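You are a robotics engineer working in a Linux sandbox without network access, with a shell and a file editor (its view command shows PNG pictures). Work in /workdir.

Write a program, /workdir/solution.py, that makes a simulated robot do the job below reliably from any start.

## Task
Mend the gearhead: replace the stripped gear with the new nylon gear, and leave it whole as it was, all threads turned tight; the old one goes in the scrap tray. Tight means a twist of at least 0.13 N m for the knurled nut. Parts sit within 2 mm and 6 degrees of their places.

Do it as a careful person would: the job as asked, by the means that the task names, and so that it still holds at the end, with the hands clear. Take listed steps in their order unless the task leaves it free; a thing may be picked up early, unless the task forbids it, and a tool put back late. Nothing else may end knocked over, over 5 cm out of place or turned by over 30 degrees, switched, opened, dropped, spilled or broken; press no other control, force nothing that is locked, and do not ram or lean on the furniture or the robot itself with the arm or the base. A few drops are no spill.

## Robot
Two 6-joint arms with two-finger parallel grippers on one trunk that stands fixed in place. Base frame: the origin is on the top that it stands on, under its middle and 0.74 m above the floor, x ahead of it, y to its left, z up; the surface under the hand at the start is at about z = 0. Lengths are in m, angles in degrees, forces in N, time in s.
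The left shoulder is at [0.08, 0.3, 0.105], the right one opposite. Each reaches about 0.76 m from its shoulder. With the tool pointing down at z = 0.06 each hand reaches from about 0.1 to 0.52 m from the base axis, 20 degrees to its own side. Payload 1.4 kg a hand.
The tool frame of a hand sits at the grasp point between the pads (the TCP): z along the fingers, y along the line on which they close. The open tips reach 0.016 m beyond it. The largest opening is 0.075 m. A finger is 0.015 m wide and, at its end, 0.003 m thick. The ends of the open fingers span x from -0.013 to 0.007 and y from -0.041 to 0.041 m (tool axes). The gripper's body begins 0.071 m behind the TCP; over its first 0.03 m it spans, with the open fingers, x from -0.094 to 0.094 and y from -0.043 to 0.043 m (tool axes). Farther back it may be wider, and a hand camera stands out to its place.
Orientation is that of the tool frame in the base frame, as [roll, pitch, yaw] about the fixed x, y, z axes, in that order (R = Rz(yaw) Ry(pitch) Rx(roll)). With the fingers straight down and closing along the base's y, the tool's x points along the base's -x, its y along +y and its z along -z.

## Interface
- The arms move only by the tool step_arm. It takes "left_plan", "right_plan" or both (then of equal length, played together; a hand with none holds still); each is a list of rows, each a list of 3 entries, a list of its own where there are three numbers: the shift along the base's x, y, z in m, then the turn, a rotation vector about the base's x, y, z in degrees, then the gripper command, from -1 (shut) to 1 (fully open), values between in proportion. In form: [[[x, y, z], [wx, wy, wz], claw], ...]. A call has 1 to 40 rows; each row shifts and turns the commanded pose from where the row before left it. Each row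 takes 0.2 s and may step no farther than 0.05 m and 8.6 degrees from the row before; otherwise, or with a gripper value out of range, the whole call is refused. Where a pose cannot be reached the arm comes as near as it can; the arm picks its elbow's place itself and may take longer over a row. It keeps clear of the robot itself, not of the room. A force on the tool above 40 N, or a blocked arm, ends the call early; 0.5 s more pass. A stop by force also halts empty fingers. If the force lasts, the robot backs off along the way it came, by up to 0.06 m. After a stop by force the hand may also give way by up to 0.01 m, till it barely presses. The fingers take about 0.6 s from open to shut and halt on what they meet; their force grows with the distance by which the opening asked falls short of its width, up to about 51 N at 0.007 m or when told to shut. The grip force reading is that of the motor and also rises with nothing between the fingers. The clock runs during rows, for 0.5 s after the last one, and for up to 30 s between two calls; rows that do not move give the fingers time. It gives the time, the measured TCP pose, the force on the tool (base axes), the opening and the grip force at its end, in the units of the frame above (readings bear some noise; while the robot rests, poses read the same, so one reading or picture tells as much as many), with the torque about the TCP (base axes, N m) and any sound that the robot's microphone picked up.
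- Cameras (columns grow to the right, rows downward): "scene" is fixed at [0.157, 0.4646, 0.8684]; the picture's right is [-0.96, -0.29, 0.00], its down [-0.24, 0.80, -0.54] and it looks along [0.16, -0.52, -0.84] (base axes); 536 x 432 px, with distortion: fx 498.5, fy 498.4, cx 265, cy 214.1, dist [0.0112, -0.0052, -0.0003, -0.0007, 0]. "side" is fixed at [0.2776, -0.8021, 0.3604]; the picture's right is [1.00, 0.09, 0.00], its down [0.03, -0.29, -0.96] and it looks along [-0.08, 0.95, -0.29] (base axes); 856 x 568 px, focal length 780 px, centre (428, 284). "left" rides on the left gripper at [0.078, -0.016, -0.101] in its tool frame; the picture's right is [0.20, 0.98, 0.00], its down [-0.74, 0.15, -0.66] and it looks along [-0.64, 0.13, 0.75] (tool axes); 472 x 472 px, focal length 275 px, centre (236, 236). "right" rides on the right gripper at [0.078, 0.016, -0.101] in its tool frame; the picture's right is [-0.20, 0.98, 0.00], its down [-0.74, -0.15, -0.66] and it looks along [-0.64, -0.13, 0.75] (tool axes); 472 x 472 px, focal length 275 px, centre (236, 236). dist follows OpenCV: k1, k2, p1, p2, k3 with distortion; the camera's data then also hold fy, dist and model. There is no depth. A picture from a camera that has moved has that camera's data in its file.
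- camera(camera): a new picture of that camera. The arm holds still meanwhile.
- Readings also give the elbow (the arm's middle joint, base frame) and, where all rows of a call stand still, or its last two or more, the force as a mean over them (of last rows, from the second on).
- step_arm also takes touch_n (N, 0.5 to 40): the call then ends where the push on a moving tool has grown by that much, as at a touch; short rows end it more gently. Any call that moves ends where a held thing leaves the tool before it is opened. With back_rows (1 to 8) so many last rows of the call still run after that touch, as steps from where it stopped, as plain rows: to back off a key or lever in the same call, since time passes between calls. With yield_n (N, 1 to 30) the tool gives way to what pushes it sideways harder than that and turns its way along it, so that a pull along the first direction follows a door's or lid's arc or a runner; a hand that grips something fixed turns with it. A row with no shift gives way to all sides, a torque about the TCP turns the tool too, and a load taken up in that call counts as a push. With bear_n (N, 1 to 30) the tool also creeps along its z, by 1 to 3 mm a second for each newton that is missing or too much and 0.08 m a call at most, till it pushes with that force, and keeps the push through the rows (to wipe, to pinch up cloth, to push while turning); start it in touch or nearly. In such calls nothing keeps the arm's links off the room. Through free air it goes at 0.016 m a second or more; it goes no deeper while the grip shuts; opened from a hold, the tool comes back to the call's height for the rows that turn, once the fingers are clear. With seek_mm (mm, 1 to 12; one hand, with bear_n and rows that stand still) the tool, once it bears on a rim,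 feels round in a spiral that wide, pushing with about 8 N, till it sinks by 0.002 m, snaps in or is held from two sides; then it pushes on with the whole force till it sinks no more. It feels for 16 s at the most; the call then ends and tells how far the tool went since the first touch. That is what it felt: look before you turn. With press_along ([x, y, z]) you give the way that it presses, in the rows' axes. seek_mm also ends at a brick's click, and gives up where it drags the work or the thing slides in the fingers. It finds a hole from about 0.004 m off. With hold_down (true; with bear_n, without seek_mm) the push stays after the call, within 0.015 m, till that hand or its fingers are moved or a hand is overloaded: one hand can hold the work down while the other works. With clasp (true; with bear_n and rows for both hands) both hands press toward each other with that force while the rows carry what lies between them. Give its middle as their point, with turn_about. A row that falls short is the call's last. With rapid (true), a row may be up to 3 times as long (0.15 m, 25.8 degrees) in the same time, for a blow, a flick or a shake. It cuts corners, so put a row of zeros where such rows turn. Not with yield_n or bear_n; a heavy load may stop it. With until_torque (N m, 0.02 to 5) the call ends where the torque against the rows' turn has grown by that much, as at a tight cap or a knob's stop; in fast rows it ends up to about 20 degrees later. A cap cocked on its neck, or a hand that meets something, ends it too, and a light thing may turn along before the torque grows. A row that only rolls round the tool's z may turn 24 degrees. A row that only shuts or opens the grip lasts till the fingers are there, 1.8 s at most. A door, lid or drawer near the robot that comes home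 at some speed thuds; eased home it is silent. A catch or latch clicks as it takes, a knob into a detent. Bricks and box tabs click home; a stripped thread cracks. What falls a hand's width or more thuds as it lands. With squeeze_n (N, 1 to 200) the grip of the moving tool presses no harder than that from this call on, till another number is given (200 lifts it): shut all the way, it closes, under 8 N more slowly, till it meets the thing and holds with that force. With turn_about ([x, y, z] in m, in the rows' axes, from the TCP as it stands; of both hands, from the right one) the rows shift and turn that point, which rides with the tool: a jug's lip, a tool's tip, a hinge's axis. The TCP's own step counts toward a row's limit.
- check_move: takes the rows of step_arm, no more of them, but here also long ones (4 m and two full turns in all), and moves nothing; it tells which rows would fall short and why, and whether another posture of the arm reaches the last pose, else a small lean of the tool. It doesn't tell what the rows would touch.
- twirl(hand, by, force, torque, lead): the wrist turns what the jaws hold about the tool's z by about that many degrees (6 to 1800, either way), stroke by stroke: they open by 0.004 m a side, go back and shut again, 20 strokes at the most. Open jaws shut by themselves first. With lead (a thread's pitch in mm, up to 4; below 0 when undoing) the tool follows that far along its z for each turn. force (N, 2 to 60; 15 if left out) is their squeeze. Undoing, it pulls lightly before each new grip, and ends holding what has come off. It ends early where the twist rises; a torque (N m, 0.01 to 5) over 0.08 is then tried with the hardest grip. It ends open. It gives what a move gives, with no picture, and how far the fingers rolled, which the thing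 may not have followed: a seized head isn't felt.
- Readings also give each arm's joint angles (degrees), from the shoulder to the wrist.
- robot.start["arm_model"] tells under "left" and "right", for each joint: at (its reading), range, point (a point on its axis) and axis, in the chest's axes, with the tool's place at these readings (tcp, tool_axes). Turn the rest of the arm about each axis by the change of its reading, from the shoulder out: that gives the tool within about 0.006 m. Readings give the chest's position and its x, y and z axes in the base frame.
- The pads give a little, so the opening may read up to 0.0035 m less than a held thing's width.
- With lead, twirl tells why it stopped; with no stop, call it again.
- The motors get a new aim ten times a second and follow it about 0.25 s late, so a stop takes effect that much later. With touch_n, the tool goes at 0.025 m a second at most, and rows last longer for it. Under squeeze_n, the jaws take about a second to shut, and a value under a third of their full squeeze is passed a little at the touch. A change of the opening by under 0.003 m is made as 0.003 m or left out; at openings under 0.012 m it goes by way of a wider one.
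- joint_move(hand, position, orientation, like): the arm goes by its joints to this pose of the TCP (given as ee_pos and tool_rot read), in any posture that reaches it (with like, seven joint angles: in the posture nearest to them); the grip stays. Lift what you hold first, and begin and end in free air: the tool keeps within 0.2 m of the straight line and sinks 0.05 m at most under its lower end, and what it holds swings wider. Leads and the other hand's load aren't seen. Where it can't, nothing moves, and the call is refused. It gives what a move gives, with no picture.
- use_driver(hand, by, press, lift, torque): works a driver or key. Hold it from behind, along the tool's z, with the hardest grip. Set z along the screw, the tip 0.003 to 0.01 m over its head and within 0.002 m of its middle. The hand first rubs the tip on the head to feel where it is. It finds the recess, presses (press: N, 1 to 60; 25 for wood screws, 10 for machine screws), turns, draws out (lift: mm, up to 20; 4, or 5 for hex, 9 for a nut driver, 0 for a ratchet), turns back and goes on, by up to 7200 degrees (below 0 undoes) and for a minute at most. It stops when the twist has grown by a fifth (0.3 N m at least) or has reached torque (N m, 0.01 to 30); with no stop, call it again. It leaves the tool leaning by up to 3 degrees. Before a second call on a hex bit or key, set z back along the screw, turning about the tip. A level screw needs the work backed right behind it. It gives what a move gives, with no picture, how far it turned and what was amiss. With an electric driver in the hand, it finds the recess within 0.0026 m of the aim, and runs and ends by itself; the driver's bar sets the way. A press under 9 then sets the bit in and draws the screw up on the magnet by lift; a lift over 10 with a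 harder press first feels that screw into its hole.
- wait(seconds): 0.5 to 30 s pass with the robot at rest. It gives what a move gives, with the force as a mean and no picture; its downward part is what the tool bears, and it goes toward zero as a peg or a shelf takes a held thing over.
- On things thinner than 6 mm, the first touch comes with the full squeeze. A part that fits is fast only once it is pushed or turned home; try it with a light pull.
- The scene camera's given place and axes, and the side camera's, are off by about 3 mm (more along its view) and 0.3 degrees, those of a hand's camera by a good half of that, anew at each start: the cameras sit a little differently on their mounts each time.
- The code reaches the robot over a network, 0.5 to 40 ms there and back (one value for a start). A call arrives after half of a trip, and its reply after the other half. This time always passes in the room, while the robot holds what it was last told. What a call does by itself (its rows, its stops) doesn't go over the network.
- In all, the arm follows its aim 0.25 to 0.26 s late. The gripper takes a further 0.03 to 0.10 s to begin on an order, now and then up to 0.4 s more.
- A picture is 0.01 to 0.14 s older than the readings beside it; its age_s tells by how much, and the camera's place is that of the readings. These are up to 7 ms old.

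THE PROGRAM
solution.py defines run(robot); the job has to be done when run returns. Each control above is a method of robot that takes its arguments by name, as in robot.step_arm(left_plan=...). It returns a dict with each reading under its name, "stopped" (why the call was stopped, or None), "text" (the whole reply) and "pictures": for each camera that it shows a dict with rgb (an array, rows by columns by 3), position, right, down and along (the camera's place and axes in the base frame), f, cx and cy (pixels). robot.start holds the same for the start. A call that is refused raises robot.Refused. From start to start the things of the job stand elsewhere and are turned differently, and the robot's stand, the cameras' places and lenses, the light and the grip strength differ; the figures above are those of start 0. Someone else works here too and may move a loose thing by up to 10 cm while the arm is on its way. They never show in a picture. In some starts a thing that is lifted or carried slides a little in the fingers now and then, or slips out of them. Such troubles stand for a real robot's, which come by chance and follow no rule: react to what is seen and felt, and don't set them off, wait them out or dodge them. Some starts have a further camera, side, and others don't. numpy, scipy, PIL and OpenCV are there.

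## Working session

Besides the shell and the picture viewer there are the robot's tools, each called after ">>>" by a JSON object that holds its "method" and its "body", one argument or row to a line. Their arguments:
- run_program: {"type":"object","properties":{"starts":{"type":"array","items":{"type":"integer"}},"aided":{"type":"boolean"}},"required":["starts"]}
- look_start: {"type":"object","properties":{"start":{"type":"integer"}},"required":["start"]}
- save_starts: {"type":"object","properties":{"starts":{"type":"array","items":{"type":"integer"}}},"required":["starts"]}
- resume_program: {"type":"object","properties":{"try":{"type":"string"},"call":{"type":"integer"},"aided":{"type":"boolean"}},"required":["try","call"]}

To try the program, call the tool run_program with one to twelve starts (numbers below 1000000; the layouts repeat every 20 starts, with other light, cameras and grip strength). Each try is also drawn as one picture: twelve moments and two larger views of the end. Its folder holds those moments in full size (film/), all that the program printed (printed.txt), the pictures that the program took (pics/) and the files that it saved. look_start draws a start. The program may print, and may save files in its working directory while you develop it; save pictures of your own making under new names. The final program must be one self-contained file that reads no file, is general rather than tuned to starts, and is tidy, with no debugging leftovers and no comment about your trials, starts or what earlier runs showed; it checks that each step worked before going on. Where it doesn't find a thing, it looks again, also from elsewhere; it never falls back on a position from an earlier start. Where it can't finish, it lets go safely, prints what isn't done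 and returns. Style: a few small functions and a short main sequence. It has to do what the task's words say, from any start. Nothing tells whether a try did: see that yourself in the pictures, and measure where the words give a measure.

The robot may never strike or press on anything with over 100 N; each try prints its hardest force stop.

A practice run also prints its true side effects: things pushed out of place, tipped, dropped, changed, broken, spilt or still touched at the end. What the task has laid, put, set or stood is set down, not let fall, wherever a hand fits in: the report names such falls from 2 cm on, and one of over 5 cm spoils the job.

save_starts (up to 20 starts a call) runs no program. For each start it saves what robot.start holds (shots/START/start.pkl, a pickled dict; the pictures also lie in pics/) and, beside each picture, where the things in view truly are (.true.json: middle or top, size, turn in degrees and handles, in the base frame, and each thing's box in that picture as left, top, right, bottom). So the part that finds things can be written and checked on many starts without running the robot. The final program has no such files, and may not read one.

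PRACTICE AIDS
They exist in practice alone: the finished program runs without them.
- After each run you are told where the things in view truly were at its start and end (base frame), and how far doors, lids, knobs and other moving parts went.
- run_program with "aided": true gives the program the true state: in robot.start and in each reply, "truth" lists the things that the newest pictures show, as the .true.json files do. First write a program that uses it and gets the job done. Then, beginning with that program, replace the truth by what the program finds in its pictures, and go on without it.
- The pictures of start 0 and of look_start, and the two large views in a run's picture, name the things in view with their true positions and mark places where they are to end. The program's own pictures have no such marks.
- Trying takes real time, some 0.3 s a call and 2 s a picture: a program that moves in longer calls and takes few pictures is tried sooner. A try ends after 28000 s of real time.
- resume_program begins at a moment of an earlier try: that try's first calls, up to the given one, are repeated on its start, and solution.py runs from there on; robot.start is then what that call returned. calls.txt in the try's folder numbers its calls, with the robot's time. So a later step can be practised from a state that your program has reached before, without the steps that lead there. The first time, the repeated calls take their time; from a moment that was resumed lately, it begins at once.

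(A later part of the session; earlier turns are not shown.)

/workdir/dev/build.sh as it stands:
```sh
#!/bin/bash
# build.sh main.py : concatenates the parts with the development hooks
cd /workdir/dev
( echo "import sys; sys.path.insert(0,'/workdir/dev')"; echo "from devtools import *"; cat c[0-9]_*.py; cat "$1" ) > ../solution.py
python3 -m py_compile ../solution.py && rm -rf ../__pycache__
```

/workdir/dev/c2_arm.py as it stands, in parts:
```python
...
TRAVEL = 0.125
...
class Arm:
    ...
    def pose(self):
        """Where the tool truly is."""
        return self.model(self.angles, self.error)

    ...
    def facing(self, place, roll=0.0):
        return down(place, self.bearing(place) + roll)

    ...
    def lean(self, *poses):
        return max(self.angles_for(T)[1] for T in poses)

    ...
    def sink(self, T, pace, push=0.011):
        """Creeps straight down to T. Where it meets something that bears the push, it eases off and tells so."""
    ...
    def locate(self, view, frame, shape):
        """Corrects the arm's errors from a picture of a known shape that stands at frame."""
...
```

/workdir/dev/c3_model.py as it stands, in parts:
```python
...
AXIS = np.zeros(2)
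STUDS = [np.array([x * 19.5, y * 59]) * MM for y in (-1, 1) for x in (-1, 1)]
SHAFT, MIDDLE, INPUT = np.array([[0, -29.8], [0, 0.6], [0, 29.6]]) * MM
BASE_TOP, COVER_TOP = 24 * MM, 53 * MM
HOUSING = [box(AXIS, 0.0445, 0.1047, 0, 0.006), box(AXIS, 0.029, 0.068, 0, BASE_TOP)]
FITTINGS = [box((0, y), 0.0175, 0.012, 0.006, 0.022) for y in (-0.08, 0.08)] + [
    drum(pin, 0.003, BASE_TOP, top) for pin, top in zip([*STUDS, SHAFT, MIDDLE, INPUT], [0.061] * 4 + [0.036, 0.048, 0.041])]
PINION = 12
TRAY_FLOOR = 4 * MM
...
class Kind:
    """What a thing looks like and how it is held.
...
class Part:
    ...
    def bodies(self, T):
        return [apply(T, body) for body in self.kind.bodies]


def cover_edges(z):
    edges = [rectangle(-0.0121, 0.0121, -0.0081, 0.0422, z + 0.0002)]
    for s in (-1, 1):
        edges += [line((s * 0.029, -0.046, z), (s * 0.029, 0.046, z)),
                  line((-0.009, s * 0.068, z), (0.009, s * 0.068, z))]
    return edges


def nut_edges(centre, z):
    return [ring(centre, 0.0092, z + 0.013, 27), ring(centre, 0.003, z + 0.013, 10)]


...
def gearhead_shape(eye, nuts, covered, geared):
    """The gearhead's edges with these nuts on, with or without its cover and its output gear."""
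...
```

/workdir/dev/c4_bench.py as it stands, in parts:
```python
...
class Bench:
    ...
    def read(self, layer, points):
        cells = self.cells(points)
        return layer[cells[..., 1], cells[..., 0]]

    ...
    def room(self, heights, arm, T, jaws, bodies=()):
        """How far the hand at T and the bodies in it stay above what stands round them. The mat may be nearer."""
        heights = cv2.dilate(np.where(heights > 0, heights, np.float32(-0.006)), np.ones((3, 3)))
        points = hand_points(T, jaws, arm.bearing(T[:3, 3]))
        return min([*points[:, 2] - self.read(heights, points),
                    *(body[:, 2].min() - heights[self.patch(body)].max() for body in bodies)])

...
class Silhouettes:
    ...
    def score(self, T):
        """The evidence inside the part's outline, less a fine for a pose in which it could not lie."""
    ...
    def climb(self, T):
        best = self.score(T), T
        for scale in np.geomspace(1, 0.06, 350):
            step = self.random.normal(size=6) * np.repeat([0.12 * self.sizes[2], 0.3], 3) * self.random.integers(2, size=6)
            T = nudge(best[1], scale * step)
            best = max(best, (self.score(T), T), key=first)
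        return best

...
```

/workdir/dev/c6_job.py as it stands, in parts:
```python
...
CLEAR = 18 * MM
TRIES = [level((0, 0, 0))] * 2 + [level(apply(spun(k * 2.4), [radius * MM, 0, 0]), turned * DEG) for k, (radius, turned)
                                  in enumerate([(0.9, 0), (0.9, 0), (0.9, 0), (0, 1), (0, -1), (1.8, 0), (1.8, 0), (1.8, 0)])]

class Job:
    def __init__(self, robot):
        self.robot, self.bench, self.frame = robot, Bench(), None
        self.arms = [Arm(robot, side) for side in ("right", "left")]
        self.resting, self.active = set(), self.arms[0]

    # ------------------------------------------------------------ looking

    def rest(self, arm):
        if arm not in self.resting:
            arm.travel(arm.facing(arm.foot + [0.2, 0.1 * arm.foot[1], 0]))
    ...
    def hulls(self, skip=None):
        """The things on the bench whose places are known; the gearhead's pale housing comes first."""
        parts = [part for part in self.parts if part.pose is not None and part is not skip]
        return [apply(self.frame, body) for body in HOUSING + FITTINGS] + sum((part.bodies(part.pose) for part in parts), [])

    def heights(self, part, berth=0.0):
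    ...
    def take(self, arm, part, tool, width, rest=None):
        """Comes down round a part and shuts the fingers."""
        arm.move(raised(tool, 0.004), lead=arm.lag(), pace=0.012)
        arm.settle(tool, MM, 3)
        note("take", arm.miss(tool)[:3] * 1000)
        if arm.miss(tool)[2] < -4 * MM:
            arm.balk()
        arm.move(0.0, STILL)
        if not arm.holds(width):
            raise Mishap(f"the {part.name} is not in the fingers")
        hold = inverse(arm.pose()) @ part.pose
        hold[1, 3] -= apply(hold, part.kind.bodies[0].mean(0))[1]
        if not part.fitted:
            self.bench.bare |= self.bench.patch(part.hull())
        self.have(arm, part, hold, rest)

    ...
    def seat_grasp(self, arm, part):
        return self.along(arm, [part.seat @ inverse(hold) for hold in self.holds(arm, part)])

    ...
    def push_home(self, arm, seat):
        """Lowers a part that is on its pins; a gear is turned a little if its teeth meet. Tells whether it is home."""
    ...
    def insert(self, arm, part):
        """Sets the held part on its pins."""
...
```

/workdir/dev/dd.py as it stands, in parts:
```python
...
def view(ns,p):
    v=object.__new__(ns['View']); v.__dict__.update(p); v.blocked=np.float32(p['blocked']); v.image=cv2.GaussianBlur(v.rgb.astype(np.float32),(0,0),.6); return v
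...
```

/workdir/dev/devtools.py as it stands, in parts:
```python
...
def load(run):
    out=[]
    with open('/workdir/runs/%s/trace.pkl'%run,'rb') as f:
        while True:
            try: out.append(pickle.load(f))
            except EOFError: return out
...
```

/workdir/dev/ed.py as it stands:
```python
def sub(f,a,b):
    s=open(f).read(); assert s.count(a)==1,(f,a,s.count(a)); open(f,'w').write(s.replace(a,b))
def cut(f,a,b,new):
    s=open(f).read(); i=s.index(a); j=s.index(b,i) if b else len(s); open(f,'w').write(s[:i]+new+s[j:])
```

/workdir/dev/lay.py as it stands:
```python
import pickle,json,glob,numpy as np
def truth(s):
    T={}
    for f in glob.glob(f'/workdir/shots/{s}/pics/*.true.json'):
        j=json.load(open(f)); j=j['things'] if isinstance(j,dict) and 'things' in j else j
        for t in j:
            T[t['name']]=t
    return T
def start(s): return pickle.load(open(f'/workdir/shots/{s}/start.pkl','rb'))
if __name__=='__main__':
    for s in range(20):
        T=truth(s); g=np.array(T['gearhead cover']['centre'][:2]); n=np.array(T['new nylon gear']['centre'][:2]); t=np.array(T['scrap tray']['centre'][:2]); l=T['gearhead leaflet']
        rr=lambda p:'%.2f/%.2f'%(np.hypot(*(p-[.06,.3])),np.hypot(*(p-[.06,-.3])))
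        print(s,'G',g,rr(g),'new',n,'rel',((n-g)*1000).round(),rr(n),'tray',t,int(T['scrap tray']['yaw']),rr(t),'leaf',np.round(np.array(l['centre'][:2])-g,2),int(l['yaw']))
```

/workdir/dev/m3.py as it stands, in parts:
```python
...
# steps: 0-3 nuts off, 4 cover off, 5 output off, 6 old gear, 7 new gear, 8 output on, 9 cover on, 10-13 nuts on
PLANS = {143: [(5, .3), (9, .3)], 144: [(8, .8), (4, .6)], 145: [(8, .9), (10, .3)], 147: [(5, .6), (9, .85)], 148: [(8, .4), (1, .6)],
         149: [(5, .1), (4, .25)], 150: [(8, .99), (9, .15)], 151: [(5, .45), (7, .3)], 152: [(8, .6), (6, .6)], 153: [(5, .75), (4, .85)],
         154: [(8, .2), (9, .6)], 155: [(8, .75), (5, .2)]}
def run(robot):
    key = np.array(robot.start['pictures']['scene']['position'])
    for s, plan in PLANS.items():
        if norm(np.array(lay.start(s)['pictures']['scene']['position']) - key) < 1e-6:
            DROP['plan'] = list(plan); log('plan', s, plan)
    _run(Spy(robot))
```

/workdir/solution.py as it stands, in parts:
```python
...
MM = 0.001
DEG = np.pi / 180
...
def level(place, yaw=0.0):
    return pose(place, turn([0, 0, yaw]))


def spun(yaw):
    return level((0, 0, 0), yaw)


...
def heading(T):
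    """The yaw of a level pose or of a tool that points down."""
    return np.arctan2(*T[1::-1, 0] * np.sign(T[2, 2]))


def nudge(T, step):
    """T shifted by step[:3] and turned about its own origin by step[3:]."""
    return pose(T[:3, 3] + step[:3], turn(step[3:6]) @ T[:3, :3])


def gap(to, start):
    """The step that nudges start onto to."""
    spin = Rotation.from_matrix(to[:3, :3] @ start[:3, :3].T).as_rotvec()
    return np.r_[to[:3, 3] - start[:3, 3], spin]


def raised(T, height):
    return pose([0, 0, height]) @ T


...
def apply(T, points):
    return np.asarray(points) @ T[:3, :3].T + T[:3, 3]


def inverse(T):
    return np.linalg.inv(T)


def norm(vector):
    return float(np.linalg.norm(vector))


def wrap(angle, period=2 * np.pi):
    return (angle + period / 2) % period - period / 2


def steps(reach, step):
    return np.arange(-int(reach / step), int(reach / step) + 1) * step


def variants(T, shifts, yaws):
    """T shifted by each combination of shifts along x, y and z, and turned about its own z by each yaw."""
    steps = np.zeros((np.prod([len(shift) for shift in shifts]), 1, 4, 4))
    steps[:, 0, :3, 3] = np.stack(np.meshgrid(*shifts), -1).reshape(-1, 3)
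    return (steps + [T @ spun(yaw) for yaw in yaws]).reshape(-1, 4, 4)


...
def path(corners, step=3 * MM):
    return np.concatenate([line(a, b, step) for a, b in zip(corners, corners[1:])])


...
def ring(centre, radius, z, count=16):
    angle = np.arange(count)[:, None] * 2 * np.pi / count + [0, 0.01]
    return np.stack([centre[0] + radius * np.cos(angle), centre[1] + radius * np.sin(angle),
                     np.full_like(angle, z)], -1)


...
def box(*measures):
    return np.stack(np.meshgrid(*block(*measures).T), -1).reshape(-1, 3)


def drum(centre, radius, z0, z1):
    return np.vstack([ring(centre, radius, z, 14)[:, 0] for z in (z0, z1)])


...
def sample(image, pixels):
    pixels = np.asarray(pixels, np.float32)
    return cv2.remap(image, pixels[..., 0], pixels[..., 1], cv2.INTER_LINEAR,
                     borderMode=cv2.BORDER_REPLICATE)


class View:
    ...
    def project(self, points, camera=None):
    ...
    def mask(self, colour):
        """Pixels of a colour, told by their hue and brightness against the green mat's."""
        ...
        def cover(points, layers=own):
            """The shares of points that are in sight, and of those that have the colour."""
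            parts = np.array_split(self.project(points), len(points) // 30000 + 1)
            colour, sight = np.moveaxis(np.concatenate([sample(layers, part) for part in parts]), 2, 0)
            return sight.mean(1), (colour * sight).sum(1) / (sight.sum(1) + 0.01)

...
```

```bash
cd /workdir/dev; awk 'length>120 && $0 !~ /^ *note\(/ {print FILENAME":"FNR": "$0}' c[1-7]_*.py; cat c1_geom.py | sed -n 80,365p
```

```text
c2_arm.py:133:         return sum(norm(gap(T, stop)[:2]) < 0.04 and abs(wrap(heading(T) - heading(stop))) < 40 * DEG for stop in self.stops)
c3_model.py:13:     drum(pin, 0.003, BASE_TOP, top) for pin, top in zip([*STUDS, SHAFT, MIDDLE, INPUT], [0.061] * 4 + [0.036, 0.048, 0.041])]
c3_model.py:86: OUTPUT_GEAR = Kind([drum(AXIS, 0.0215, 0.0147, 0.0207), drum(AXIS, 0.0076, 0, 0.0147), drum(AXIS, 0.0038, 0.0207, 0.052)],
c3_model.py:90: NUT = Kind([drum(AXIS, 0.0093, 0.003, 0.013), drum(AXIS, 0.0056, 0, 0.003)], nut_edges(AXIS, 0), ring(AXIS, 0.0092, 0.013),
c3_model.py:92: COVER = Kind([box(AXIS, 0.029, 0.068, 0, 0.029)], cover_edges(0.029) + [ring(stud, 0.0035, 0.029, 10) for stud in STUDS],
c4_bench.py:36:         other, blocked = np.moveaxis(sample(np.dstack([view.mask("other"), view.blocked]), view.project(self.places)), 2, 0)
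c4_bench.py:126:         inner = np.vstack([share * body for body in self.bodies for share in ((0.85,) if self.kind.round else (0.85, 0.4))])
c4_bench.py:144:             fine += abs(points[:, 2].min()) / self.sizes[2] + 0.5 * np.abs(np.arccos(T[2, 2].clip(-1, 1)) - self.kind.rests).min()
c4_bench.py:150:             step = self.random.normal(size=6) * np.repeat([0.12 * self.sizes[2], 0.3], 3) * self.random.integers(2, size=6)
c6_job.py:8:                                   in enumerate([(0.9, 0), (0.9, 0), (0.9, 0), (0, 1), (0, -1), (1.8, 0), (1.8, 0), (1.8, 0)])]
c6_job.py:104:         return [apply(self.frame, body) for body in HOUSING + FITTINGS] + sum((part.bodies(part.pose) for part in parts), [])
c6_job.py:124:         shape = gearhead_shape(apply(inverse(self.frame), view.pose[:3, 3]), nuts, self.cover.fitted, self.output.fitted)
c6_job.py:143:             wide = [variants(nudge(part.hold, [0, 0, 0, 0, tilt, 0]), (steps(0.01, MM), [0], steps(0.008, 4 * MM) + 0.004), turns)
c6_job.py:186:         stands = [(arm, arm.facing(apply(level(arm.foot * [1, 1, 0], bearing * np.sign(arm.foot[1])), [radius, 0, TRAVEL]), roll))
c6_job.py:288:         needs = [T[2, 3] + CLEAR - self.bench.room(heights, arm, T, part.width, part.bodies(T @ part.hold)) for T in way]
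c6_job.py:366:                     best = min(best, (cost + arm.lean(tool, raised(tool, 0.03)) / (2 * DEG), tool, width, rest), key=first)
c6_job.py:428:         return min(self.arms, key=lambda arm: arm.lean(raised(self.seat_grasp(arm, part), part.kind.entry + 0.006)) / DEG
c6_job.py:491:             if arm.sink(raised(seat, part.kind.entry - 0.004) @ inverse(part.hold), 1.5 * MM) and self.push_home(arm, seat):


def wrap(angle, period=2 * np.pi):
    return (angle + period / 2) % period - period / 2


def steps(reach, step):
    return np.arange(-int(reach / step), int(reach / step) + 1) * step


def variants(T, shifts, yaws):
    """T shifted by each combination of shifts along x, y and z, and turned about its own z by each yaw."""
    steps = np.zeros((np.prod([len(shift) for shift in shifts]), 1, 4, 4))
    steps[:, 0, :3, 3] = np.stack(np.meshgrid(*shifts), -1).reshape(-1, 3)
    return (steps + [T @ spun(yaw) for yaw in yaws]).reshape(-1, 4, 4)


def first(pair):
    return pair[0]


def slopes(function, size, step=1e-5):
    """Derivatives at zero of a function of a vector, one column for each entry."""
    base = function(np.zeros(size))
    return np.stack([(function(e * step) - base) / step for e in np.eye(size)], -1)


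def doubt(shift_mm, turn_deg):
    """Covariance of a nudge."""
    return np.diag(np.r_[np.ones(3) * shift_mm * MM, np.ones(3) * turn_deg * DEG] ** 2)


# ---------------------------------------------------------------- outlines
# An outline is an array of pairs: a point on an edge and one a little further along it.
# Closed outlines run anticlockwise.

def line(a, b, step=3 * MM):
    a, b = np.array(a, float), np.array(b, float)
    count = max(2, int(norm(b - a) / step))
    share = (np.arange(count)[:, None] + [0.5, 0.51]) / count
    return a + share[..., None] * (b - a)


def path(corners, step=3 * MM):
    return np.concatenate([line(a, b, step) for a, b in zip(corners, corners[1:])])


def rectangle(x0, x1, y0, y1, z, step=3 * MM):
    return path([(x0, y0, z), (x1, y0, z), (x1, y1, z), (x0, y1, z), (x0, y0, z)], step)


def ring(centre, radius, z, count=16):
    angle = np.arange(count)[:, None] * 2 * np.pi / count + [0, 0.01]
    return np.stack([centre[0] + radius * np.cos(angle), centre[1] + radius * np.sin(angle),
                     np.full_like(angle, z)], -1)


def post(centre, radius, z0, z1, eye):
    """The two flanks of an upright cylinder, seen from eye."""
    aside = (eye[:2] - centre)[::-1] * [1, -1] * radius / norm(eye[:2] - centre)
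    return np.concatenate([line([*foot, z0], [*foot, z1], 6 * MM) for foot in (centre - aside, centre + aside)])


def teeth(count, z):
    """The flanks and gaps of a gear with a tooth toward x."""
    root, tip = (0.75 * count + np.array([-1.7, 1.35])) * MM
    tooth = np.concatenate([line((root, s * 1.44 * MM, z), (tip, s * 0.6 * MM, z)) for s in (-1, 1)])
    gaps = apply(spun(np.pi / count), ring((0, 0), root, z, count))
    return np.concatenate([gaps] + [apply(spun(k * 2 * np.pi / count), tooth) for k in range(count)])


def normals(pairs):
    along = pairs[..., 1, :2] - pairs[..., 0, :2]
    return along[..., ::-1] * [1, -1] / (np.linalg.norm(along, axis=-1, keepdims=True) + 1e-12)


def block(centre, half_x, half_y, z0, z1):
    x, y = centre[:2]
    return np.array([[x - half_x, y - half_y, z0], [x + half_x, y + half_y, z1]])


def box(*measures):
    return np.stack(np.meshgrid(*block(*measures).T), -1).reshape(-1, 3)


def drum(centre, radius, z0, z1):
    return np.vstack([ring(centre, radius, z, 14)[:, 0] for z in (z0, z1)])


class Shape:
    """A thing's edges, and the blocks that may hide them."""

    def __init__(self, edges, blocks=()):
        self.pairs = np.concatenate(edges)
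        self.blocks = np.reshape(blocks, (-1, 2, 3))

    def shown(self, eye):
        points = self.pairs[:, 0]
        reach = (self.blocks[None] - points[:, None, None]) / (eye - points + 1e-9)[:, None, None]
        enter, leave = reach.min(2).max(2), reach.max(2).min(2)
        return ~((leave > np.maximum(enter, 0) + 0.003) & (enter < 1)).any(1)


# ---------------------------------------------------------------- pictures

def sample(image, pixels):
    pixels = np.asarray(pixels, np.float32)
    return cv2.remap(image, pixels[..., 0], pixels[..., 1], cv2.INTER_LINEAR,
                     borderMode=cv2.BORDER_REPLICATE)


class View:
    """A picture with the pose of its camera."""

    def __init__(self, picture):
        self.rgb = picture["rgb"]
        self.image = cv2.GaussianBlur(self.rgb.astype(np.float32), (0, 0), 0.6)
        axes = np.transpose([picture["right"], picture["down"], picture["along"]])
        self.pose = pose(picture["position"], Rotation.from_matrix(axes).as_matrix())
        self.focal = np.array([picture["f"], picture.get("fy", picture["f"])])
        self.centre = np.array([picture["cx"], picture["cy"]]) - 0.5
        self.lens = picture.get("dist")
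        self.blocked = np.ones(self.rgb.shape[:2], np.float32)
        self.blocked[3:-3, 3:-3] = 0

    def project(self, points, camera=None):
        camera = self.pose if camera is None else camera
        local = (points - camera[:3, 3]) @ camera[:3, :3]
        flat = local[..., :2] / np.maximum(local[..., 2:], 1e-3)
        if self.lens is not None:
            k1, k2, p1, p2, k3 = self.lens
            r2 = np.minimum((flat ** 2).sum(-1, keepdims=True), 1)
            skew = 2 * (flat @ [p2, p1])[..., None]
            flat = flat * (1 + r2 * (k1 + r2 * (k2 + r2 * k3)) + skew) + r2 * [p2, p1]
        return flat * self.focal + self.centre

    def free(self, pixels):
        return sample(self.blocked, pixels[None])[0] < 0.5

    def without(self, hulls):
        """A copy in which the things inside these hulls are masked."""
        view = object.__new__(View)
        view.__dict__.update(self.__dict__, blocked=self.blocked.copy())
        for points in hulls:
            points = points[(points - self.pose[:3, 3]) @ self.pose[:3, 2] > 0.01]
            if len(points):
                outline = cv2.convexHull(np.int32(self.project(points).round()))
                cv2.fillPoly(view.blocked, [outline], 1)
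                cv2.polylines(view.blocked, [outline], True, 1, 3)
        return view

    def mask(self, colour):
        """Pixels of a colour, told by their hue and brightness against the green mat's."""
        light = np.log(cv2.GaussianBlur(self.image, (0, 0), 0.6) + 6)
        tone = np.dstack([light[..., [0, 2]] - light[..., [1]], light[..., 0]])
        mat = tone[(tone[..., :2].sum(2) < -0.27) & (tone[..., :2].max(2) < 0)]
        red, blue, bright = np.moveaxis(tone - (np.median(mat, 0) if len(mat) else [-0.23, -0.23, 4.7]), 2, 0)
        other = (red + blue > 0.17) | (np.abs(red - blue) > 0.15)
        return np.float32({"blue": (blue - red > 0.07) & (blue > 0.14), "red": red > 0.6, "other": other,
                           "pale": other & (bright > 0.2), "dark": other & (bright < 0.2)}[colour])

    def glare(self, pixels, across):
        """Whether the picture is too bright for the camera before and behind each pixel."""
        return sample(self.image, [pixels - 2 * across, pixels + 2 * across]).min(2) > 246

    def edges(self, pixels, across, span):
        """Offset to the best edge across each pixel, and its weight."""
        steps = np.arange(-span - 1, span + 1.01, 0.5)
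        probes = pixels[:, None] + steps[:, None] * across[:, None]
        along = (across[:, ::-1] * [1, -1])[:, None]
        profile = sum(sample(self.image, probes + k * along) for k in (-1, 0, 1)) / 3
        slope = np.linalg.norm(profile[:, 2:] - profile[:, :-2], axis=2)
        before, here, after, steps = slope[:, :-2], slope[:, 1:-1], slope[:, 2:], steps[2:-2]
        score = np.sqrt(here) * (here >= np.maximum(before, after)) * np.exp(-0.5 * (steps / span) ** 2)
        best = np.arange(len(pixels)), score.argmax(1)
        bend = np.minimum(before[best] - 2 * here[best] + after[best], -1e-6)
        offset = steps[best[1]] + 0.25 * (before[best] - after[best]) / bend
        # What is too bright for the camera looks larger than it is.
        glare = self.glare(pixels + offset[:, None] * across, across)
        offset += 0.5 * (1.0 * glare[1] - glare[0])
        found = (score[best] > 0) & (here[best] > 5)
        return np.where(found, offset, 0), np.where(found, np.minimum(here[best] / 20, 1), 0)

    def agreement(self, outlines, blur):
        """How well each of some drawn outlines lies on edges of its own direction."""
        gx, gy = (cv2.Sobel(self.image, cv2.CV_32F, *order) / 8 for order in ((1, 0), (0, 1)))
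        xx, xy, yy = (gx * gx).sum(2), (gx * gy).sum(2), (gy * gy).sum(2)
        field = np.dstack([xx - yy, 2 * xy]) * ((1 - self.blocked) / (xx + yy + 100))[..., None]
        found = sample(cv2.GaussianBlur(field, (0, 0), blur), outlines[:, :, 0])
        nx, ny = np.moveaxis(normals(outlines), 2, 0)
        return (found[..., 0] * (nx * nx - ny * ny) + found[..., 1] * 2 * nx * ny).sum(1)

    def best_shift(self, pairs, reach):
        """The shift in pixels that lays a drawn outline best on the picture."""
        shifts = np.mgrid[-reach:reach + 1:2, -reach:reach + 1:2].reshape(2, -1).T
        return shifts[self.agreement(pairs + shifts[:, None, None], 2).argmax()] if len(pairs) else np.zeros(2)

    def measure(self, shape, guesses, spread, keep=5, spans=(2, 1.5, 1.5)):
        """The fit of a shape from the best of many guesses at its pose."""
        points = np.einsum("gij,pkj->gpki", guesses[:, :3, :3], shape.pairs, optimize=True)
        outlines = self.project(points + guesses[:, None, None, :3, 3])
        fits = []
        for T in guesses[np.argsort(-self.agreement(outlines, 0.6))[:keep]]:
            shown = shape.shown(apply(inverse(T), self.pose[:3, 3]))
            fit = Fit(self, lambda x: self.project(apply(nudge(T, x), shape.pairs)), lambda x: shown, spread, spans)
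            fit.pose = nudge(T, fit.x)
            fits.append(fit)
        return max(fits, key=lambda fit: fit.count * fit.share)

    def register(self, shape, frame, spread):
        """The fit of the camera's own pose to a shape that stands at frame."""
        points, axes = apply(frame, shape.pairs), self.pose[:3, :3]

        def draw(x):
            return self.project(points, nudge(self.pose, x))

        def shown(x):
            return shape.shown(apply(inverse(frame), self.pose[:3, 3] + x[:3]))

        fits = [Fit(self, draw, shown, spread, spans) for spans in ((3, 2, 1.5, 1.5), (7, 5, 3, 2, 1.5, 1.5))]
        for roll in np.arange(-6, 7, 2) * DEG if spread[3, 3] > DEG ** 2 else ():
            guess = np.r_[0, 0, 0, axes[:, 2] * roll]
            pairs = draw(guess)
            shift = self.best_shift(pairs[shown(guess) & self.free(pairs[:, 0])], 56) / self.focal
            guess[3:] += 0.85 * axes @ [shift[1], -shift[0], 0]
            fits.append(Fit(self, draw, shown, spread, (10, 8, 6, 4, 3, 2, 1.5, 1.5), guess))
        return max(fits, key=lambda fit: fit.count * fit.share)

    def search(self, kind, near, reach):
        """Where a thing of this kind fills a patch of its colour best: a score up to 1 and the pose."""
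        steps = np.arange(-reach, reach, kind.margin * 0.7)
        places = np.stack(np.meshgrid(steps, steps, [0]), -1).reshape(-1, 3) + near
        own, ground = (np.dstack([self.mask(colour), 1 - self.blocked])
                       for colour in (kind.colour, "other" if kind.round else kind.colour))
        core = np.linalg.norm(kind.rim[:, 0, :2], axis=1).min() - kind.margin

        def cover(points, layers=own):
            """The shares of points that are in sight, and of those that have the colour."""
            parts = np.array_split(self.project(points), len(points) // 30000 + 1)
            colour, sight = np.moveaxis(np.concatenate([sample(layers, part) for part in parts]), 2, 0)
            return sight.mean(1), (colour * sight).sum(1) / (sight.sum(1) + 0.01)

        places = places[cover(places[:, None] + ring((0, 0), core, kind.rim[0, 0, 2], 8)[:, 0])[1] > 0.5]
        best = 0, None
        for yaw in kind.yaws if len(places) else ():
            rim = apply(spun(yaw), kind.rim)
            edge, out = places[:, None] + rim[:, 0], np.pad(normals(rim), ((0, 0), (0, 1)))
            outside = edge + kind.margin * out
            outside[((self.pose[:3, 3] - edge) * out).sum(2) > 0, 2] = near[2]
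            (seen, filled), (seen_round, spilt) = cover(edge - kind.margin * out), cover(outside, ground)
            score = (filled - spilt) * np.minimum(np.minimum(seen, 1.3 * seen_round) / 0.6, 1)
            if score.max() > best[0]:
                best = score.max(), level(places[score > score.max() - 0.01][:9].mean(0), yaw)
        return best


class Fit:
    """Parameters that lay an outline on a picture's edges.

    draw(x) gives the outline in pixels, shown(x) the samples in sight, and
    spread is the covariance of x about zero before the picture is seen.
    """

    def __init__(self, view, draw, shown, spread, spans, guess=None):
        root = np.linalg.cholesky(spread)
        x = np.zeros(len(root)) if guess is None else np.array(guess, float)
        for span in spans:
            pairs = draw(x)
            pixels, across = pairs[:, 0], normals(pairs)
            offset, weight = view.edges(pixels, across, span)
            seen = shown(x) & view.free(pixels) & ~view.glare(pixels, across).all(0)
            J = slopes(lambda d: (draw(x + d)[:, 0] * across).sum(1), len(x), 1e-6) @ root
            step = np.zeros(len(x))
            for scale in np.array([0.8, 0.55, 0.4, 0.3, 0.25, 0.25]) * span:
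                trust = 0.5 * seen * weight / (1 + ((offset - J @ step) / scale) ** 2) ** 2
                H = J.T @ (J * trust[:, None]) + np.eye(len(x))
                step = np.linalg.solve(H, J.T @ (trust * offset) - np.linalg.solve(root, x))
            x = x + root @ step
        self.x, self.spread = x, root @ np.linalg.inv(H) @ root.T
        self.pixels, self.seen = pixels, seen
        self.hit = seen & (weight > 0) & (np.abs(offset - J @ step) < 0.7)
        self.count = int(self.hit.sum())
        self.share = self.count / max(seen.sum(), 1)
```

```bash
cd /workdir/dev; cat c5_nut.py; cat fake.py | head -60
```

```text
# ---------------------------------------------------------------- the nuts

SPAN = 116 * DEG
LEAD = 1 * MM / (2 * np.pi)
THREAD = 2060 * DEG
# The wrist winds up by one degree for about 0.1 N m.
SNUG, FIRM, TIGHT = np.array([0.7, 1.5, 2.1]) * DEG


class Wrench:
    """A hand that turns a nut, which stands at place, stroke by stroke."""

    def __init__(self, arm, place):
        self.arm, self.place, self.hold = arm, np.array(place), NUT.held(0)
        self.low, self.high = (sign * next((span for span in SPAN - np.arange(0, 60, 4) * DEG
                                            if arm.lean(self.tool(sign * span)) < 10 * DEG), 0) for sign in (-1, 1))
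        self.roll, self.lead, self.turned = 0.0, np.zeros(6), 0.0

    def tool(self, roll):
        return level(self.place, self.arm.bearing(self.place) + roll) @ inverse(self.hold)

    def arc(self, roll):
        start, self.roll = self.roll, roll
        return [self.tool(angle) for angle in np.linspace(start, roll, int(abs(roll - start) / (22 * DEG)) + 2)[1:]]

    def regrip(self, roll):
        """Opens the fingers and rolls back round the nut."""
        self.hold = NUT.held(0)
        self.arm.swing(NUT.width + SLACK, *self.arc(roll), lead=self.lead)
        self.lead[:3] += 0.6 * self.arm.miss(self.tool(roll))[:3]

    def turn(self, roll):
        """Turns the nut with the hardest grip. Gives the angle by which the wrist is wound up."""
        by = roll - self.roll
        self.place[2] += LEAD * by
        self.turned += abs(by)
        self.arm.swing(*[0.0][:int(self.arm.jaws > 0)], *self.arc(roll), lead=self.lead)
        note("turn", (self.turned / DEG, self.arm.lag()[5] / DEG, self.arm.miss(self.tool(roll))[:3] * 1000, self.lead[:3] * 1000))
        if not self.arm.holds(NUT.width):
            raise Mishap("the fingers have come off a nut")
        return self.arm.lag()[5] * np.sign(by)

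    def undo(self):
        """Turns the nut till a light pull lifts it."""
        self.arm.settle(self.tool(self.low), 1.2 * MM, 2)
        self.roll, self.lead[:3] = self.low, self.arm.lag()[:3]
        while self.turned < 1.6 * THREAD:
            self.turn(self.high)
            if self.arm.pull():
                return
            self.regrip(self.low)
        raise Mishap("a nut does not come off")

    def start(self, nut):
        """Presses the held nut on its stud and turns it once. Tells whether the thread has taken it."""
        self.hold, self.roll, self.turned = nut.hold, self.high, 0.0
        self.place[:2] = (self.arm.pose() @ nut.hold)[:2, 3]
        self.place[2] = nut.seat[2, 3] + NUT.entry
        self.arm.sink(raised(self.tool(self.high), -0.004), 1.5 * MM, 0.007)
        note("on stud", (gap(self.arm.pose() @ nut.hold, nut.seat)[:3] * 1000,))
        self.lead[:3] = self.arm.lag()[:3] - 0.003 * UP[:3]
        self.turn(self.low)
        self.lead[2] += 0.004
        self.arm.shift(0.004 * UP)
        self.place[:2] = nut.seat[:2, 3]
        return not self.arm.pull()

    def tighten(self):
        """Runs the nut down, and turns it on in small steps till the wrist is wound up enough."""
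        while self.turned + self.high - self.low < 0.85 * THREAD:
            self.regrip(self.high)
            self.turn(self.low)
        twists, bearing = [], 0.0
        twist = most = 0.0
        while twist < TIGHT and bearing < 50 * DEG and self.turned < 1.6 * THREAD:
            if self.roll < self.low + 4 * DEG:
                self.regrip(self.high)
            step = min(np.clip(12 * (TIGHT - twist), 4 * DEG, 20 * DEG), self.roll - self.low)
            twists.append(self.turn(self.roll - step))
            twist = twists[-1] - min(np.median(twists[:8]), DEG)
            most, bearing = max(most, twist), (bearing + step) * (twist > SNUG)
        self.arm.shift(-self.arm.lag() * [0, 0, 0, 0, 0, 0.7])
        self.arm.move(NUT.width + SLACK, raised(self.arm.pose(), 0.025), lead=self.lead)
        note("tight", (self.turned / DEG, most / DEG))
        if most < FIRM:
            raise Mishap("a nut does not get tight")
"""kinematic stand-in: checks row limits and reach for all layouts"""
import sys,os,copy,time; sys.path.insert(0,'/workdir/dev')
import numpy as np,cv2,lay,devtools,off
from scipy.spatial.transform import Rotation as Ro
os.makedirs('/tmp/off',exist_ok=True); os.chdir('/tmp/off')
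src=open('/workdir/solution.py').read(); ims=[]
for s in map(int,sys.argv[1:]) if sys.argv[1:] else range(20):
    ns={}; exec(compile(src,'/workdir/solution.py','exec'),ns); st=lay.start(s); J={}
    ns['Spy']=lambda r,*a:r; ns['note']=lambda *a:None
    oi=ns['Job'].__init__
    def ini(self,r): oi(self,r); J['job']=self
    ns['Job'].__init__=ini
    def loc(self,*a): self.fixes+=1; return True
    ns['Arm'].locate=loc; ns['Arm'].find_mount=lambda s:True
    def sight(self,arm):
        arm.fixes+=1; self.taken=np.zeros_like(self.bench.bare); R.pics+=1; self.view=ns['View'](st['pictures']['scene'])
        return True
    ns['Job'].sight=sight; ns['Job'].check_hold=lambda *a:None; ns['Job'].measure=lambda s,p,n,r:n
    def hunt(self,p):
        n={'new gear':'new nylon gear'}.get(p.name,p.name); T=lay.truth(s); print('HUNT',n,end=' '); yield ns['level']([*T[n]['centre'][:2],0],np.radians(T[n]['yaw']))
    ns['Job'].hunt=hunt; ns['Job'].spot=lambda s,p:True; ns['Arm'].holds=lambda s,k:True
    ns['checkpoint']=lambda *a:None; ns['log']=lambda *a:None
    osv=ns['Job'].survey
    def sv(self):
        osv(self); T=lay.truth(s)
        for p,n in((self.tray,'scrap tray'),(self.new_gear,'new nylon gear')):
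            if p.pose is None: p.pose=ns['level']([*T[n]['centre'][:2],0],np.radians(T[n]['yaw']))
    ns['Job'].survey=sv
    def pull(self):
        f=sys._getframe(1); return f.f_code.co_name=='undo' and f.f_locals['self'].turned>2060*np.pi/180
    ns['Arm'].pull=pull
    ot=ns['Wrench'].turn
    def tn(self,r): ot(self,r); return max(0,self.turned-2060*np.pi/180)*.065
    ns['Wrench'].turn=tn
    osd=ns['Job'].set_down; leans=[]
    def sd(self,arm,tool,h=0.):
        leans.append('%s:%s%.0f'%(arm.load.name[:3],arm.side[0],arm.lean(tool)*57.3)); osd(self,arm,tool,h)
    ns['Job'].set_down=sd
    ol=ns['Job'].line_up
    def lu(self,arm,seat):
        leans.append('>%s:%s%.0f'%(arm.load.name[:3],arm.side[0],arm.lean(ns['raised'](seat,arm.load.kind.entry+.003)@np.linalg.inv(arm.load.hold))*57.3)); ol(self,arm,seat)
    ns['Job'].line_up=lu
    class R:
        start=st; cur=dict(st); t=0; pics=0; lean=0; track=[]
        class Refused(Exception): pass
        def camera(s,camera): return st
        def step_arm(s,rapid=False,**kw):
            for side in('left','right'):
                pl=kw.get(side+'_plan')
                if pl is None: continue
                assert 1<=len(pl)<=40
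                p=np.array(R.cur[side+'_ee_pos']); M=Ro.from_euler('xyz',R.cur[side+'_tool_rot'],True)
                for d,w,g in pl:
                    k=3 if rapid else 1
                    assert np.linalg.norm(d)<=.05*k and np.linalg.norm(w)<=8.6*k and -1<=g<=1
                    p=p+d; M=Ro.from_rotvec(w,degrees=True)*M; R.t+=.2; R.track.append(p)
                    R.lean=max(R.lean,np.degrees(np.arccos(min(1,-M.as_matrix()[2,2]))))
                R.t+=.5; R.cur=dict(R.cur); R.cur[side+'_ee_pos']=p.tolist(); R.cur[side+'_tool_rot']=M.as_euler('xyz',True).tolist()
                R.cur['stopped']=None; o=(g+1)*.0375
                if o<.005:
```

```bash
cd /workdir/dev; cat > e11.py <<'EOF'
from ed import *
sub('c2_arm.py','''        return sum(norm(gap(T, stop)[:2]) < 0.04 and abs(wrap(heading(T) - heading(stop))) < 40 * DEG for stop in self.stops)
''','''        return sum(norm(gap(T, stop)[:2]) < 0.04 and abs(wrap(heading(T) - heading(stop))) < 40 * DEG
                   for stop in self.stops)
''')
sub('c3_model.py','''FITTINGS = [box((0, y), 0.0175, 0.012, 0.006, 0.022) for y in (-0.08, 0.08)] + [
    drum(pin, 0.003, BASE_TOP, top) for pin, top in zip([*STUDS, SHAFT, MIDDLE, INPUT], [0.061] * 4 + [0.036, 0.048, 0.041])]
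''','''PINS = [(stud, 0.061) for stud in STUDS] + [(SHAFT, 0.036), (MIDDLE, 0.048), (INPUT, 0.041)]
FITTINGS = [box((0, y), 0.0175, 0.012, 0.006, 0.022) for y in (-0.08, 0.08)]
FITTINGS += [drum(pin, 0.003, BASE_TOP, top) for pin, top in PINS]
''')
sub('c3_model.py','''OUTPUT_GEAR = Kind([drum(AXIS, 0.0215, 0.0147, 0.0207), drum(AXIS, 0.0076, 0, 0.0147), drum(AXIS, 0.0038, 0.0207, 0.052)],
''','''OUTPUT_GEAR = Kind([drum(AXIS, 0.0215, 0.0147, 0.0207), drum(AXIS, 0.0076, 0, 0.0147),
                    drum(AXIS, 0.0038, 0.0207, 0.052)],
''')
sub('c3_model.py','''NUT = Kind([drum(AXIS, 0.0093, 0.003, 0.013), drum(AXIS, 0.0056, 0, 0.003)], nut_edges(AXIS, 0), ring(AXIS, 0.0092, 0.013),
           "other", width=0.0175, hold=(0, 0, 0.0215), entry=0.006, rests=(0, 90, 180))
COVER = Kind([box(AXIS, 0.029, 0.068, 0, 0.029)], cover_edges(0.029) + [ring(stud, 0.0035, 0.029, 10) for stud in STUDS],
''','''NUT = Kind([drum(AXIS, 0.0093, 0.003, 0.013), drum(AXIS, 0.0056, 0, 0.003)], nut_edges(AXIS, 0),
           ring(AXIS, 0.0092, 0.013), "other", width=0.0175, hold=(0, 0, 0.0215), entry=0.006, rests=(0, 90, 180))
COVER = Kind([box(AXIS, 0.029, 0.068, 0, 0.029)],
             cover_edges(0.029) + [ring(stud, 0.0035, 0.029, 10) for stud in STUDS],
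''')
sub('c4_bench.py','''        other, blocked = np.moveaxis(sample(np.dstack([view.mask("other"), view.blocked]), view.project(self.places)), 2, 0)
''','''        pixels = view.project(self.places)
        other, blocked = sample(view.mask("other"), pixels), sample(view.blocked, pixels)
''')
sub('c4_bench.py','''        inner = np.vstack([share * body for body in self.bodies for share in ((0.85,) if self.kind.round else (0.85, 0.4))])
''','''        shares = [0.85] if self.kind.round else [0.85, 0.4]
        inner = np.vstack([share * body for body in self.bodies for share in shares])
''')
sub('c4_bench.py','''            fine += abs(points[:, 2].min()) / self.sizes[2] + 0.5 * np.abs(np.arccos(T[2, 2].clip(-1, 1)) - self.kind.rests).min()
''','''            tilt = np.arccos(T[2, 2].clip(-1, 1))
            fine += abs(points[:, 2].min()) / self.sizes[2] + 0.5 * np.abs(tilt - self.kind.rests).min()
''')
sub('c4_bench.py','''        best = self.score(T), T
        for scale in np.geomspace(1, 0.06, 350):
            step = self.random.normal(size=6) * np.repeat([0.12 * self.sizes[2], 0.3], 3) * self.random.integers(2, size=6)
''','''        best, stride = (self.score(T), T), np.repeat([0.12 * self.sizes[2], 0.3], 3)
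        for scale in np.geomspace(1, 0.06, 350):
            step = self.random.normal(size=6) * stride * self.random.integers(2, size=6)
''')
cut('c6_job.py','TRIES = [level','\n\nclass Job','''OFFSETS = [(0.9, 0), (0.9, 0), (0.9, 0), (0, 1), (0, -1), (1.8, 0), (1.8, 0), (1.8, 0)]
TRIES = [level((0, 0, 0))] * 2 + [level(apply(spun(k * 2.4), [radius * MM, 0, 0]), turned * DEG)
                                  for k, (radius, turned) in enumerate(OFFSETS)]
''')
sub('c6_job.py','''        parts = [part for part in self.parts if part.pose is not None and part is not skip]
        return [apply(self.frame, body) for body in HOUSING + FITTINGS] + sum((part.bodies(part.pose) for part in parts), [])
''','''        parts = [part.bodies(part.pose) for part in self.parts if part.pose is not None and part is not skip]
        return sum(parts, [apply(self.frame, body) for body in HOUSING + FITTINGS])
''')
sub('c6_job.py','''        shape = gearhead_shape(apply(inverse(self.frame), view.pose[:3, 3]), nuts, self.cover.fitted, self.output.fitted)
        located = arm.locate(view, self.frame, shape)
''','''        eye = apply(inverse(self.frame), view.pose[:3, 3])
        located = arm.locate(view, self.frame, gearhead_shape(eye, nuts, self.cover.fitted, self.output.fitted))
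''')
sub('c6_job.py','''            wide = [variants(nudge(part.hold, [0, 0, 0, 0, tilt, 0]), (steps(0.01, MM), [0], steps(0.008, 4 * MM) + 0.004), turns)
''','''            shifts = steps(0.01, MM), [0], steps(0.008, 4 * MM) + 0.004
            wide = [variants(nudge(part.hold, [0, 0, 0, 0, tilt, 0]), shifts, turns)
''')
sub('c6_job.py','''        stands = [(arm, arm.facing(apply(level(arm.foot * [1, 1, 0], bearing * np.sign(arm.foot[1])), [radius, 0, TRAVEL]), roll))
                  for arm in self.arms for bearing in np.array([-70, -35, 0, 35]) * DEG
''','''        stands = [(arm, arm.facing(apply(level(arm.foot * [1, 1, 0], bearing), [radius, 0, TRAVEL]), roll))
                  for arm in self.arms for bearing in np.array([-70, -35, 0, 35]) * DEG * np.sign(arm.foot[1])
''')
sub('c6_job.py','''        needs = [T[2, 3] + CLEAR - self.bench.room(heights, arm, T, part.width, part.bodies(T @ part.hold)) for T in way]
''','''        needs = [T[2, 3] + CLEAR - self.bench.room(heights, arm, T, part.width, part.bodies(T @ part.hold))
                 for T in way]
''')
sub('c6_job.py','''                    best = min(best, (cost + arm.lean(tool, raised(tool, 0.03)) / (2 * DEG), tool, width, rest), key=first)
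''','''                    cost += arm.lean(tool, raised(tool, 0.03)) / (2 * DEG)
                    best = min(best, (cost, tool, width, rest), key=first)
''')
sub('c6_job.py','''        return min(self.arms, key=lambda arm: arm.lean(raised(self.seat_grasp(arm, part), part.kind.entry + 0.006)) / DEG
                   + (arm.side == "left"))
''','''        leans = {arm: arm.lean(raised(self.seat_grasp(arm, part), part.kind.entry + 0.006)) for arm in self.arms}
        return min(self.arms, key=lambda arm: leans[arm] / DEG + (arm.side == "left"))
''')
sub('c6_job.py','''            if arm.sink(raised(seat, part.kind.entry - 0.004) @ inverse(part.hold), 1.5 * MM) and self.push_home(arm, seat):
''','''            entered = arm.sink(raised(seat, part.kind.entry - 0.004) @ inverse(part.hold), 1.5 * MM)
            if entered and self.push_home(arm, seat):
''')
EOF
python3 e11.py; awk 'length>120 && $0 !~ /^ *note\(/ {print FILENAME":"FNR": "$0}' c[1-7]_*.py
cat > same.py <<'EOF'
"""replays a recorded run through the current build and reports the first call that differs"""
import sys,os; sys.path.insert(0,'/workdir/dev')
import numpy as np,devtools
os.makedirs('/tmp/same',exist_ok=True); os.chdir('/tmp/same')
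class End(BaseException): pass
run=sys.argv[1]; tr=devtools.load(run)
ns={}; exec(compile(open('/workdir/solution.py').read(),'sol','exec'),ns); ns['note']=lambda *a:None; ns['Spy']=lambda r:r; ns['log']=lambda *a:None
def flat(kw): return np.array([v for k in sorted(kw) if k.endswith('plan') for r in kw[k] for v in [*r[0],*np.radians(r[1]),r[2]]])
class R:
    class Refused(Exception): pass
    n=0; start=tr[0][2]; worst=0
    def __getattr__(s,name):
        def f(**kw):
            R.n+=1
            if R.n>=len(tr): raise End('trace ended')
            n,kw0,r=tr[R.n]; a,b=flat(kw),flat(kw0)
            if n!=name or a.shape!=b.shape or sorted(kw)!=sorted(kw0): raise End('differs in kind')
            if len(a): R.worst=max(R.worst,abs(a-b).max())
            if R.worst>2e-3: raise End('differs')
            return r
        return f
try: ns['run'](R()); print(run,'ran to its end',R.n,'of',len(tr)-1,'worst',R.worst)
except End as e: print(run,e,'at',R.n,'of',len(tr)-1,'worst',R.worst)
EOF
bash build.sh m3.py; nproc; for s in 143 145 150 151; do (python3 same.py 027_start$s > /tmp/same_$s.txt 2>&1 &) ; done; sleep 240; cat /tmp/same_*.txt; for s in 143 145 150 151; do grep -n "injected\|LIES" ../runs/027_start$s/log.txt | head -3; done
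```

```text
2
The output gear has slipped from the fingers; trying again
027_start143 differs at 276 of 790 worst 0.008566025206773464
027_start145 differs at 289 of 858 worst 0.018212955177966988
The output gear has slipped from the fingers; trying again
027_start150 differs at 269 of 845 worst 0.00574822499550794
The output gear has slipped from the fingers; trying again
027_start151 differs in kind at 274 of 885 worst 0.0019256595788447622
562:@@@@@ injected drop of output gear
597:  # LIES output gear score 0.58 [ 348. -253.    5.] tilt 49 views 5
628:  # LIES output gear score 0.54 [ 349. -254.    6.] tilt 50 views 5
794:@@@@@ injected drop of output gear
833:  # LIES output gear score 0.29 [ 318. -191.   73.] tilt 162 views 5
904:  # LIES output gear score 0.42 [ 268. -390.   29.] tilt 120 views 5
828:@@@@@ injected drop of output gear
867:  # LIES output gear score 0.47 [258. -11.  51.] tilt 132 views 5
895:  # LIES output gear score 0.42 [258. -15.  51.] tilt 147 views 5
562:@@@@@ injected drop of output gear
595:  # LIES output gear score 0.20 [ 303. -141.   29.] tilt 120 views 5
625:  # LIES output gear score 0.18 [ 318. -158.   22.] tilt 90 views 5
```

```bash
cd /workdir/dev; python3 - <<'EOF'
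from ed import *
sub('c6_job.py','''        hold[1, 3] -= apply(hold, part.kind.bodies[0].mean(0))[1]
''','''        hold[1, 3] -= (hold if rest is None else hold @ rest)[1, 3]
''')
EOF
bash build.sh m3.py; for s in 145 150; do (python3 same.py 027_start$s > /tmp/same_$s.txt 2>&1 &) ; done; sleep 150; cat /tmp/same_145.txt /tmp/same_150.txt;  for s in 145 150; do grep  -A1 "injected" ../runs/027_start$s/log.txt | cut -c1-100| head -3; grep -B3 -m1 LIES ../runs/027_start$s/log.txt | cut -c1-100; done
```

```text
The output gear has slipped from the fingers; trying again
027_start145 differs in kind at 386 of 858 worst 0
The output gear has slipped from the fingers; trying again
The output gear has slipped from the fingers; trying again
027_start150 differs in kind at 401 of 845 worst 0
@@@@@ injected drop of output gear
370 step r n17 d[ 44.7 219.4  83.6] w[-0.3 -1.8 93.8] g16.9  -> t505/1210 [ 318.  -170.3  122.1] F [
--
385 camera right
  # locate share 0.68 n 233 [ 0.5 -0.2  0.6  1.4 -4.3 -2.3]  253
  # at [ -2.89 -47.59 125.54]
  # LIES output gear score 0.29 [ 318. -191.   73.] tilt 162 views 5
@@@@@ injected drop of output gear
385 step r n9 d[ -1.3 121.6  80.8] w[ 0.8 -0.6 35.4] g16.8  -> t529/1208 [270.4 -10.5 121.5] F [-2.3
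--
400 camera right
  # locate share 0.80 n 239 [-0.3  0.2 -0.3 -0.   0.8  1.1]  238
  # at [ -0.56 -29.74 123.84]
  # LIES output gear score 0.47 [258. -11.  51.] tilt 132 views 5
```

>>> {"method": "save_starts", "body": {
  "starts": [160,161,162,163,164,165,166,167]
}}

```text
shots/160: start.pkl, pics/000_scene.true.json, pics/000_right.true.json, pics/000_left.true.json, pics/000_side.true.json
shots/161: start.pkl, pics/000_scene.true.json, pics/000_right.true.json, pics/000_left.true.json, pics/000_side.true.json
shots/162: start.pkl, pics/000_scene.true.json, pics/000_right.true.json, pics/000_left.true.json, pics/000_side.true.json
shots/163: start.pkl, pics/000_scene.true.json, pics/000_right.true.json, pics/000_left.true.json, pics/000_side.true.json
shots/164: start.pkl, pics/000_scene.true.json, pics/000_right.true.json, pics/000_left.true.json, pics/000_side.true.json
shots/165: start.pkl, pics/000_scene.true.json, pics/000_right.true.json, pics/000_left.true.json, pics/000_side.true.json
shots/166: start.pkl, pics/000_scene.true.json, pics/000_right.true.json, pics/000_left.true.json, pics/000_side.true.json
shots/167: start.pkl, pics/000_scene.true.json, pics/000_right.true.json, pics/000_left.true.json, pics/000_side.true.json
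```

```bash
cd /workdir/dev; python3 - <<'EOF'
from ed import *
cut('m3.py','PLANS = {','def run(robot):','''PLANS = {156: [(4, .35), (9, .7)], 157: [(4, .45), (8, .7)], 158: [(4, .55), (9, .95)], 159: [(5, .35), (9, .8)], 160: [(4, .15), (9, .5)],
         161: [(4, .7), (8, .85)], 162: [(4, .3), (9, .6)], 163: [(5, .5), (9, .9)], 164: [(4, .4), (7, .7)], 165: [(4, .5), (9, .75)],
         166: [(4, .2), (8, .5)], 167: [(4, .6), (9, .4)]}
''')
EOF
bash build.sh m3.py; tail -12 ../solution.py
```

```text
    return _do(self, step, part)
Arm.play, Job.carry, Job.do = play, carry, do
# steps: 0-3 nuts off, 4 cover off, 5 output off, 6 old gear, 7 new gear, 8 output on, 9 cover on, 10-13 nuts on
PLANS = {156: [(4, .35), (9, .7)], 157: [(4, .45), (8, .7)], 158: [(4, .55), (9, .95)], 159: [(5, .35), (9, .8)], 160: [(4, .15), (9, .5)],
         161: [(4, .7), (8, .85)], 162: [(4, .3), (9, .6)], 163: [(5, .5), (9, .9)], 164: [(4, .4), (7, .7)], 165: [(4, .5), (9, .75)],
         166: [(4, .2), (8, .5)], 167: [(4, .6), (9, .4)]}
def run(robot):
    key = np.array(robot.start['pictures']['scene']['position'])
    for s, plan in PLANS.items():
        if norm(np.array(lay.start(s)['pictures']['scene']['position']) - key) < 1e-6:
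            DROP['plan'] = list(plan); log('plan', s, plan)
    _run(Spy(robot))
```

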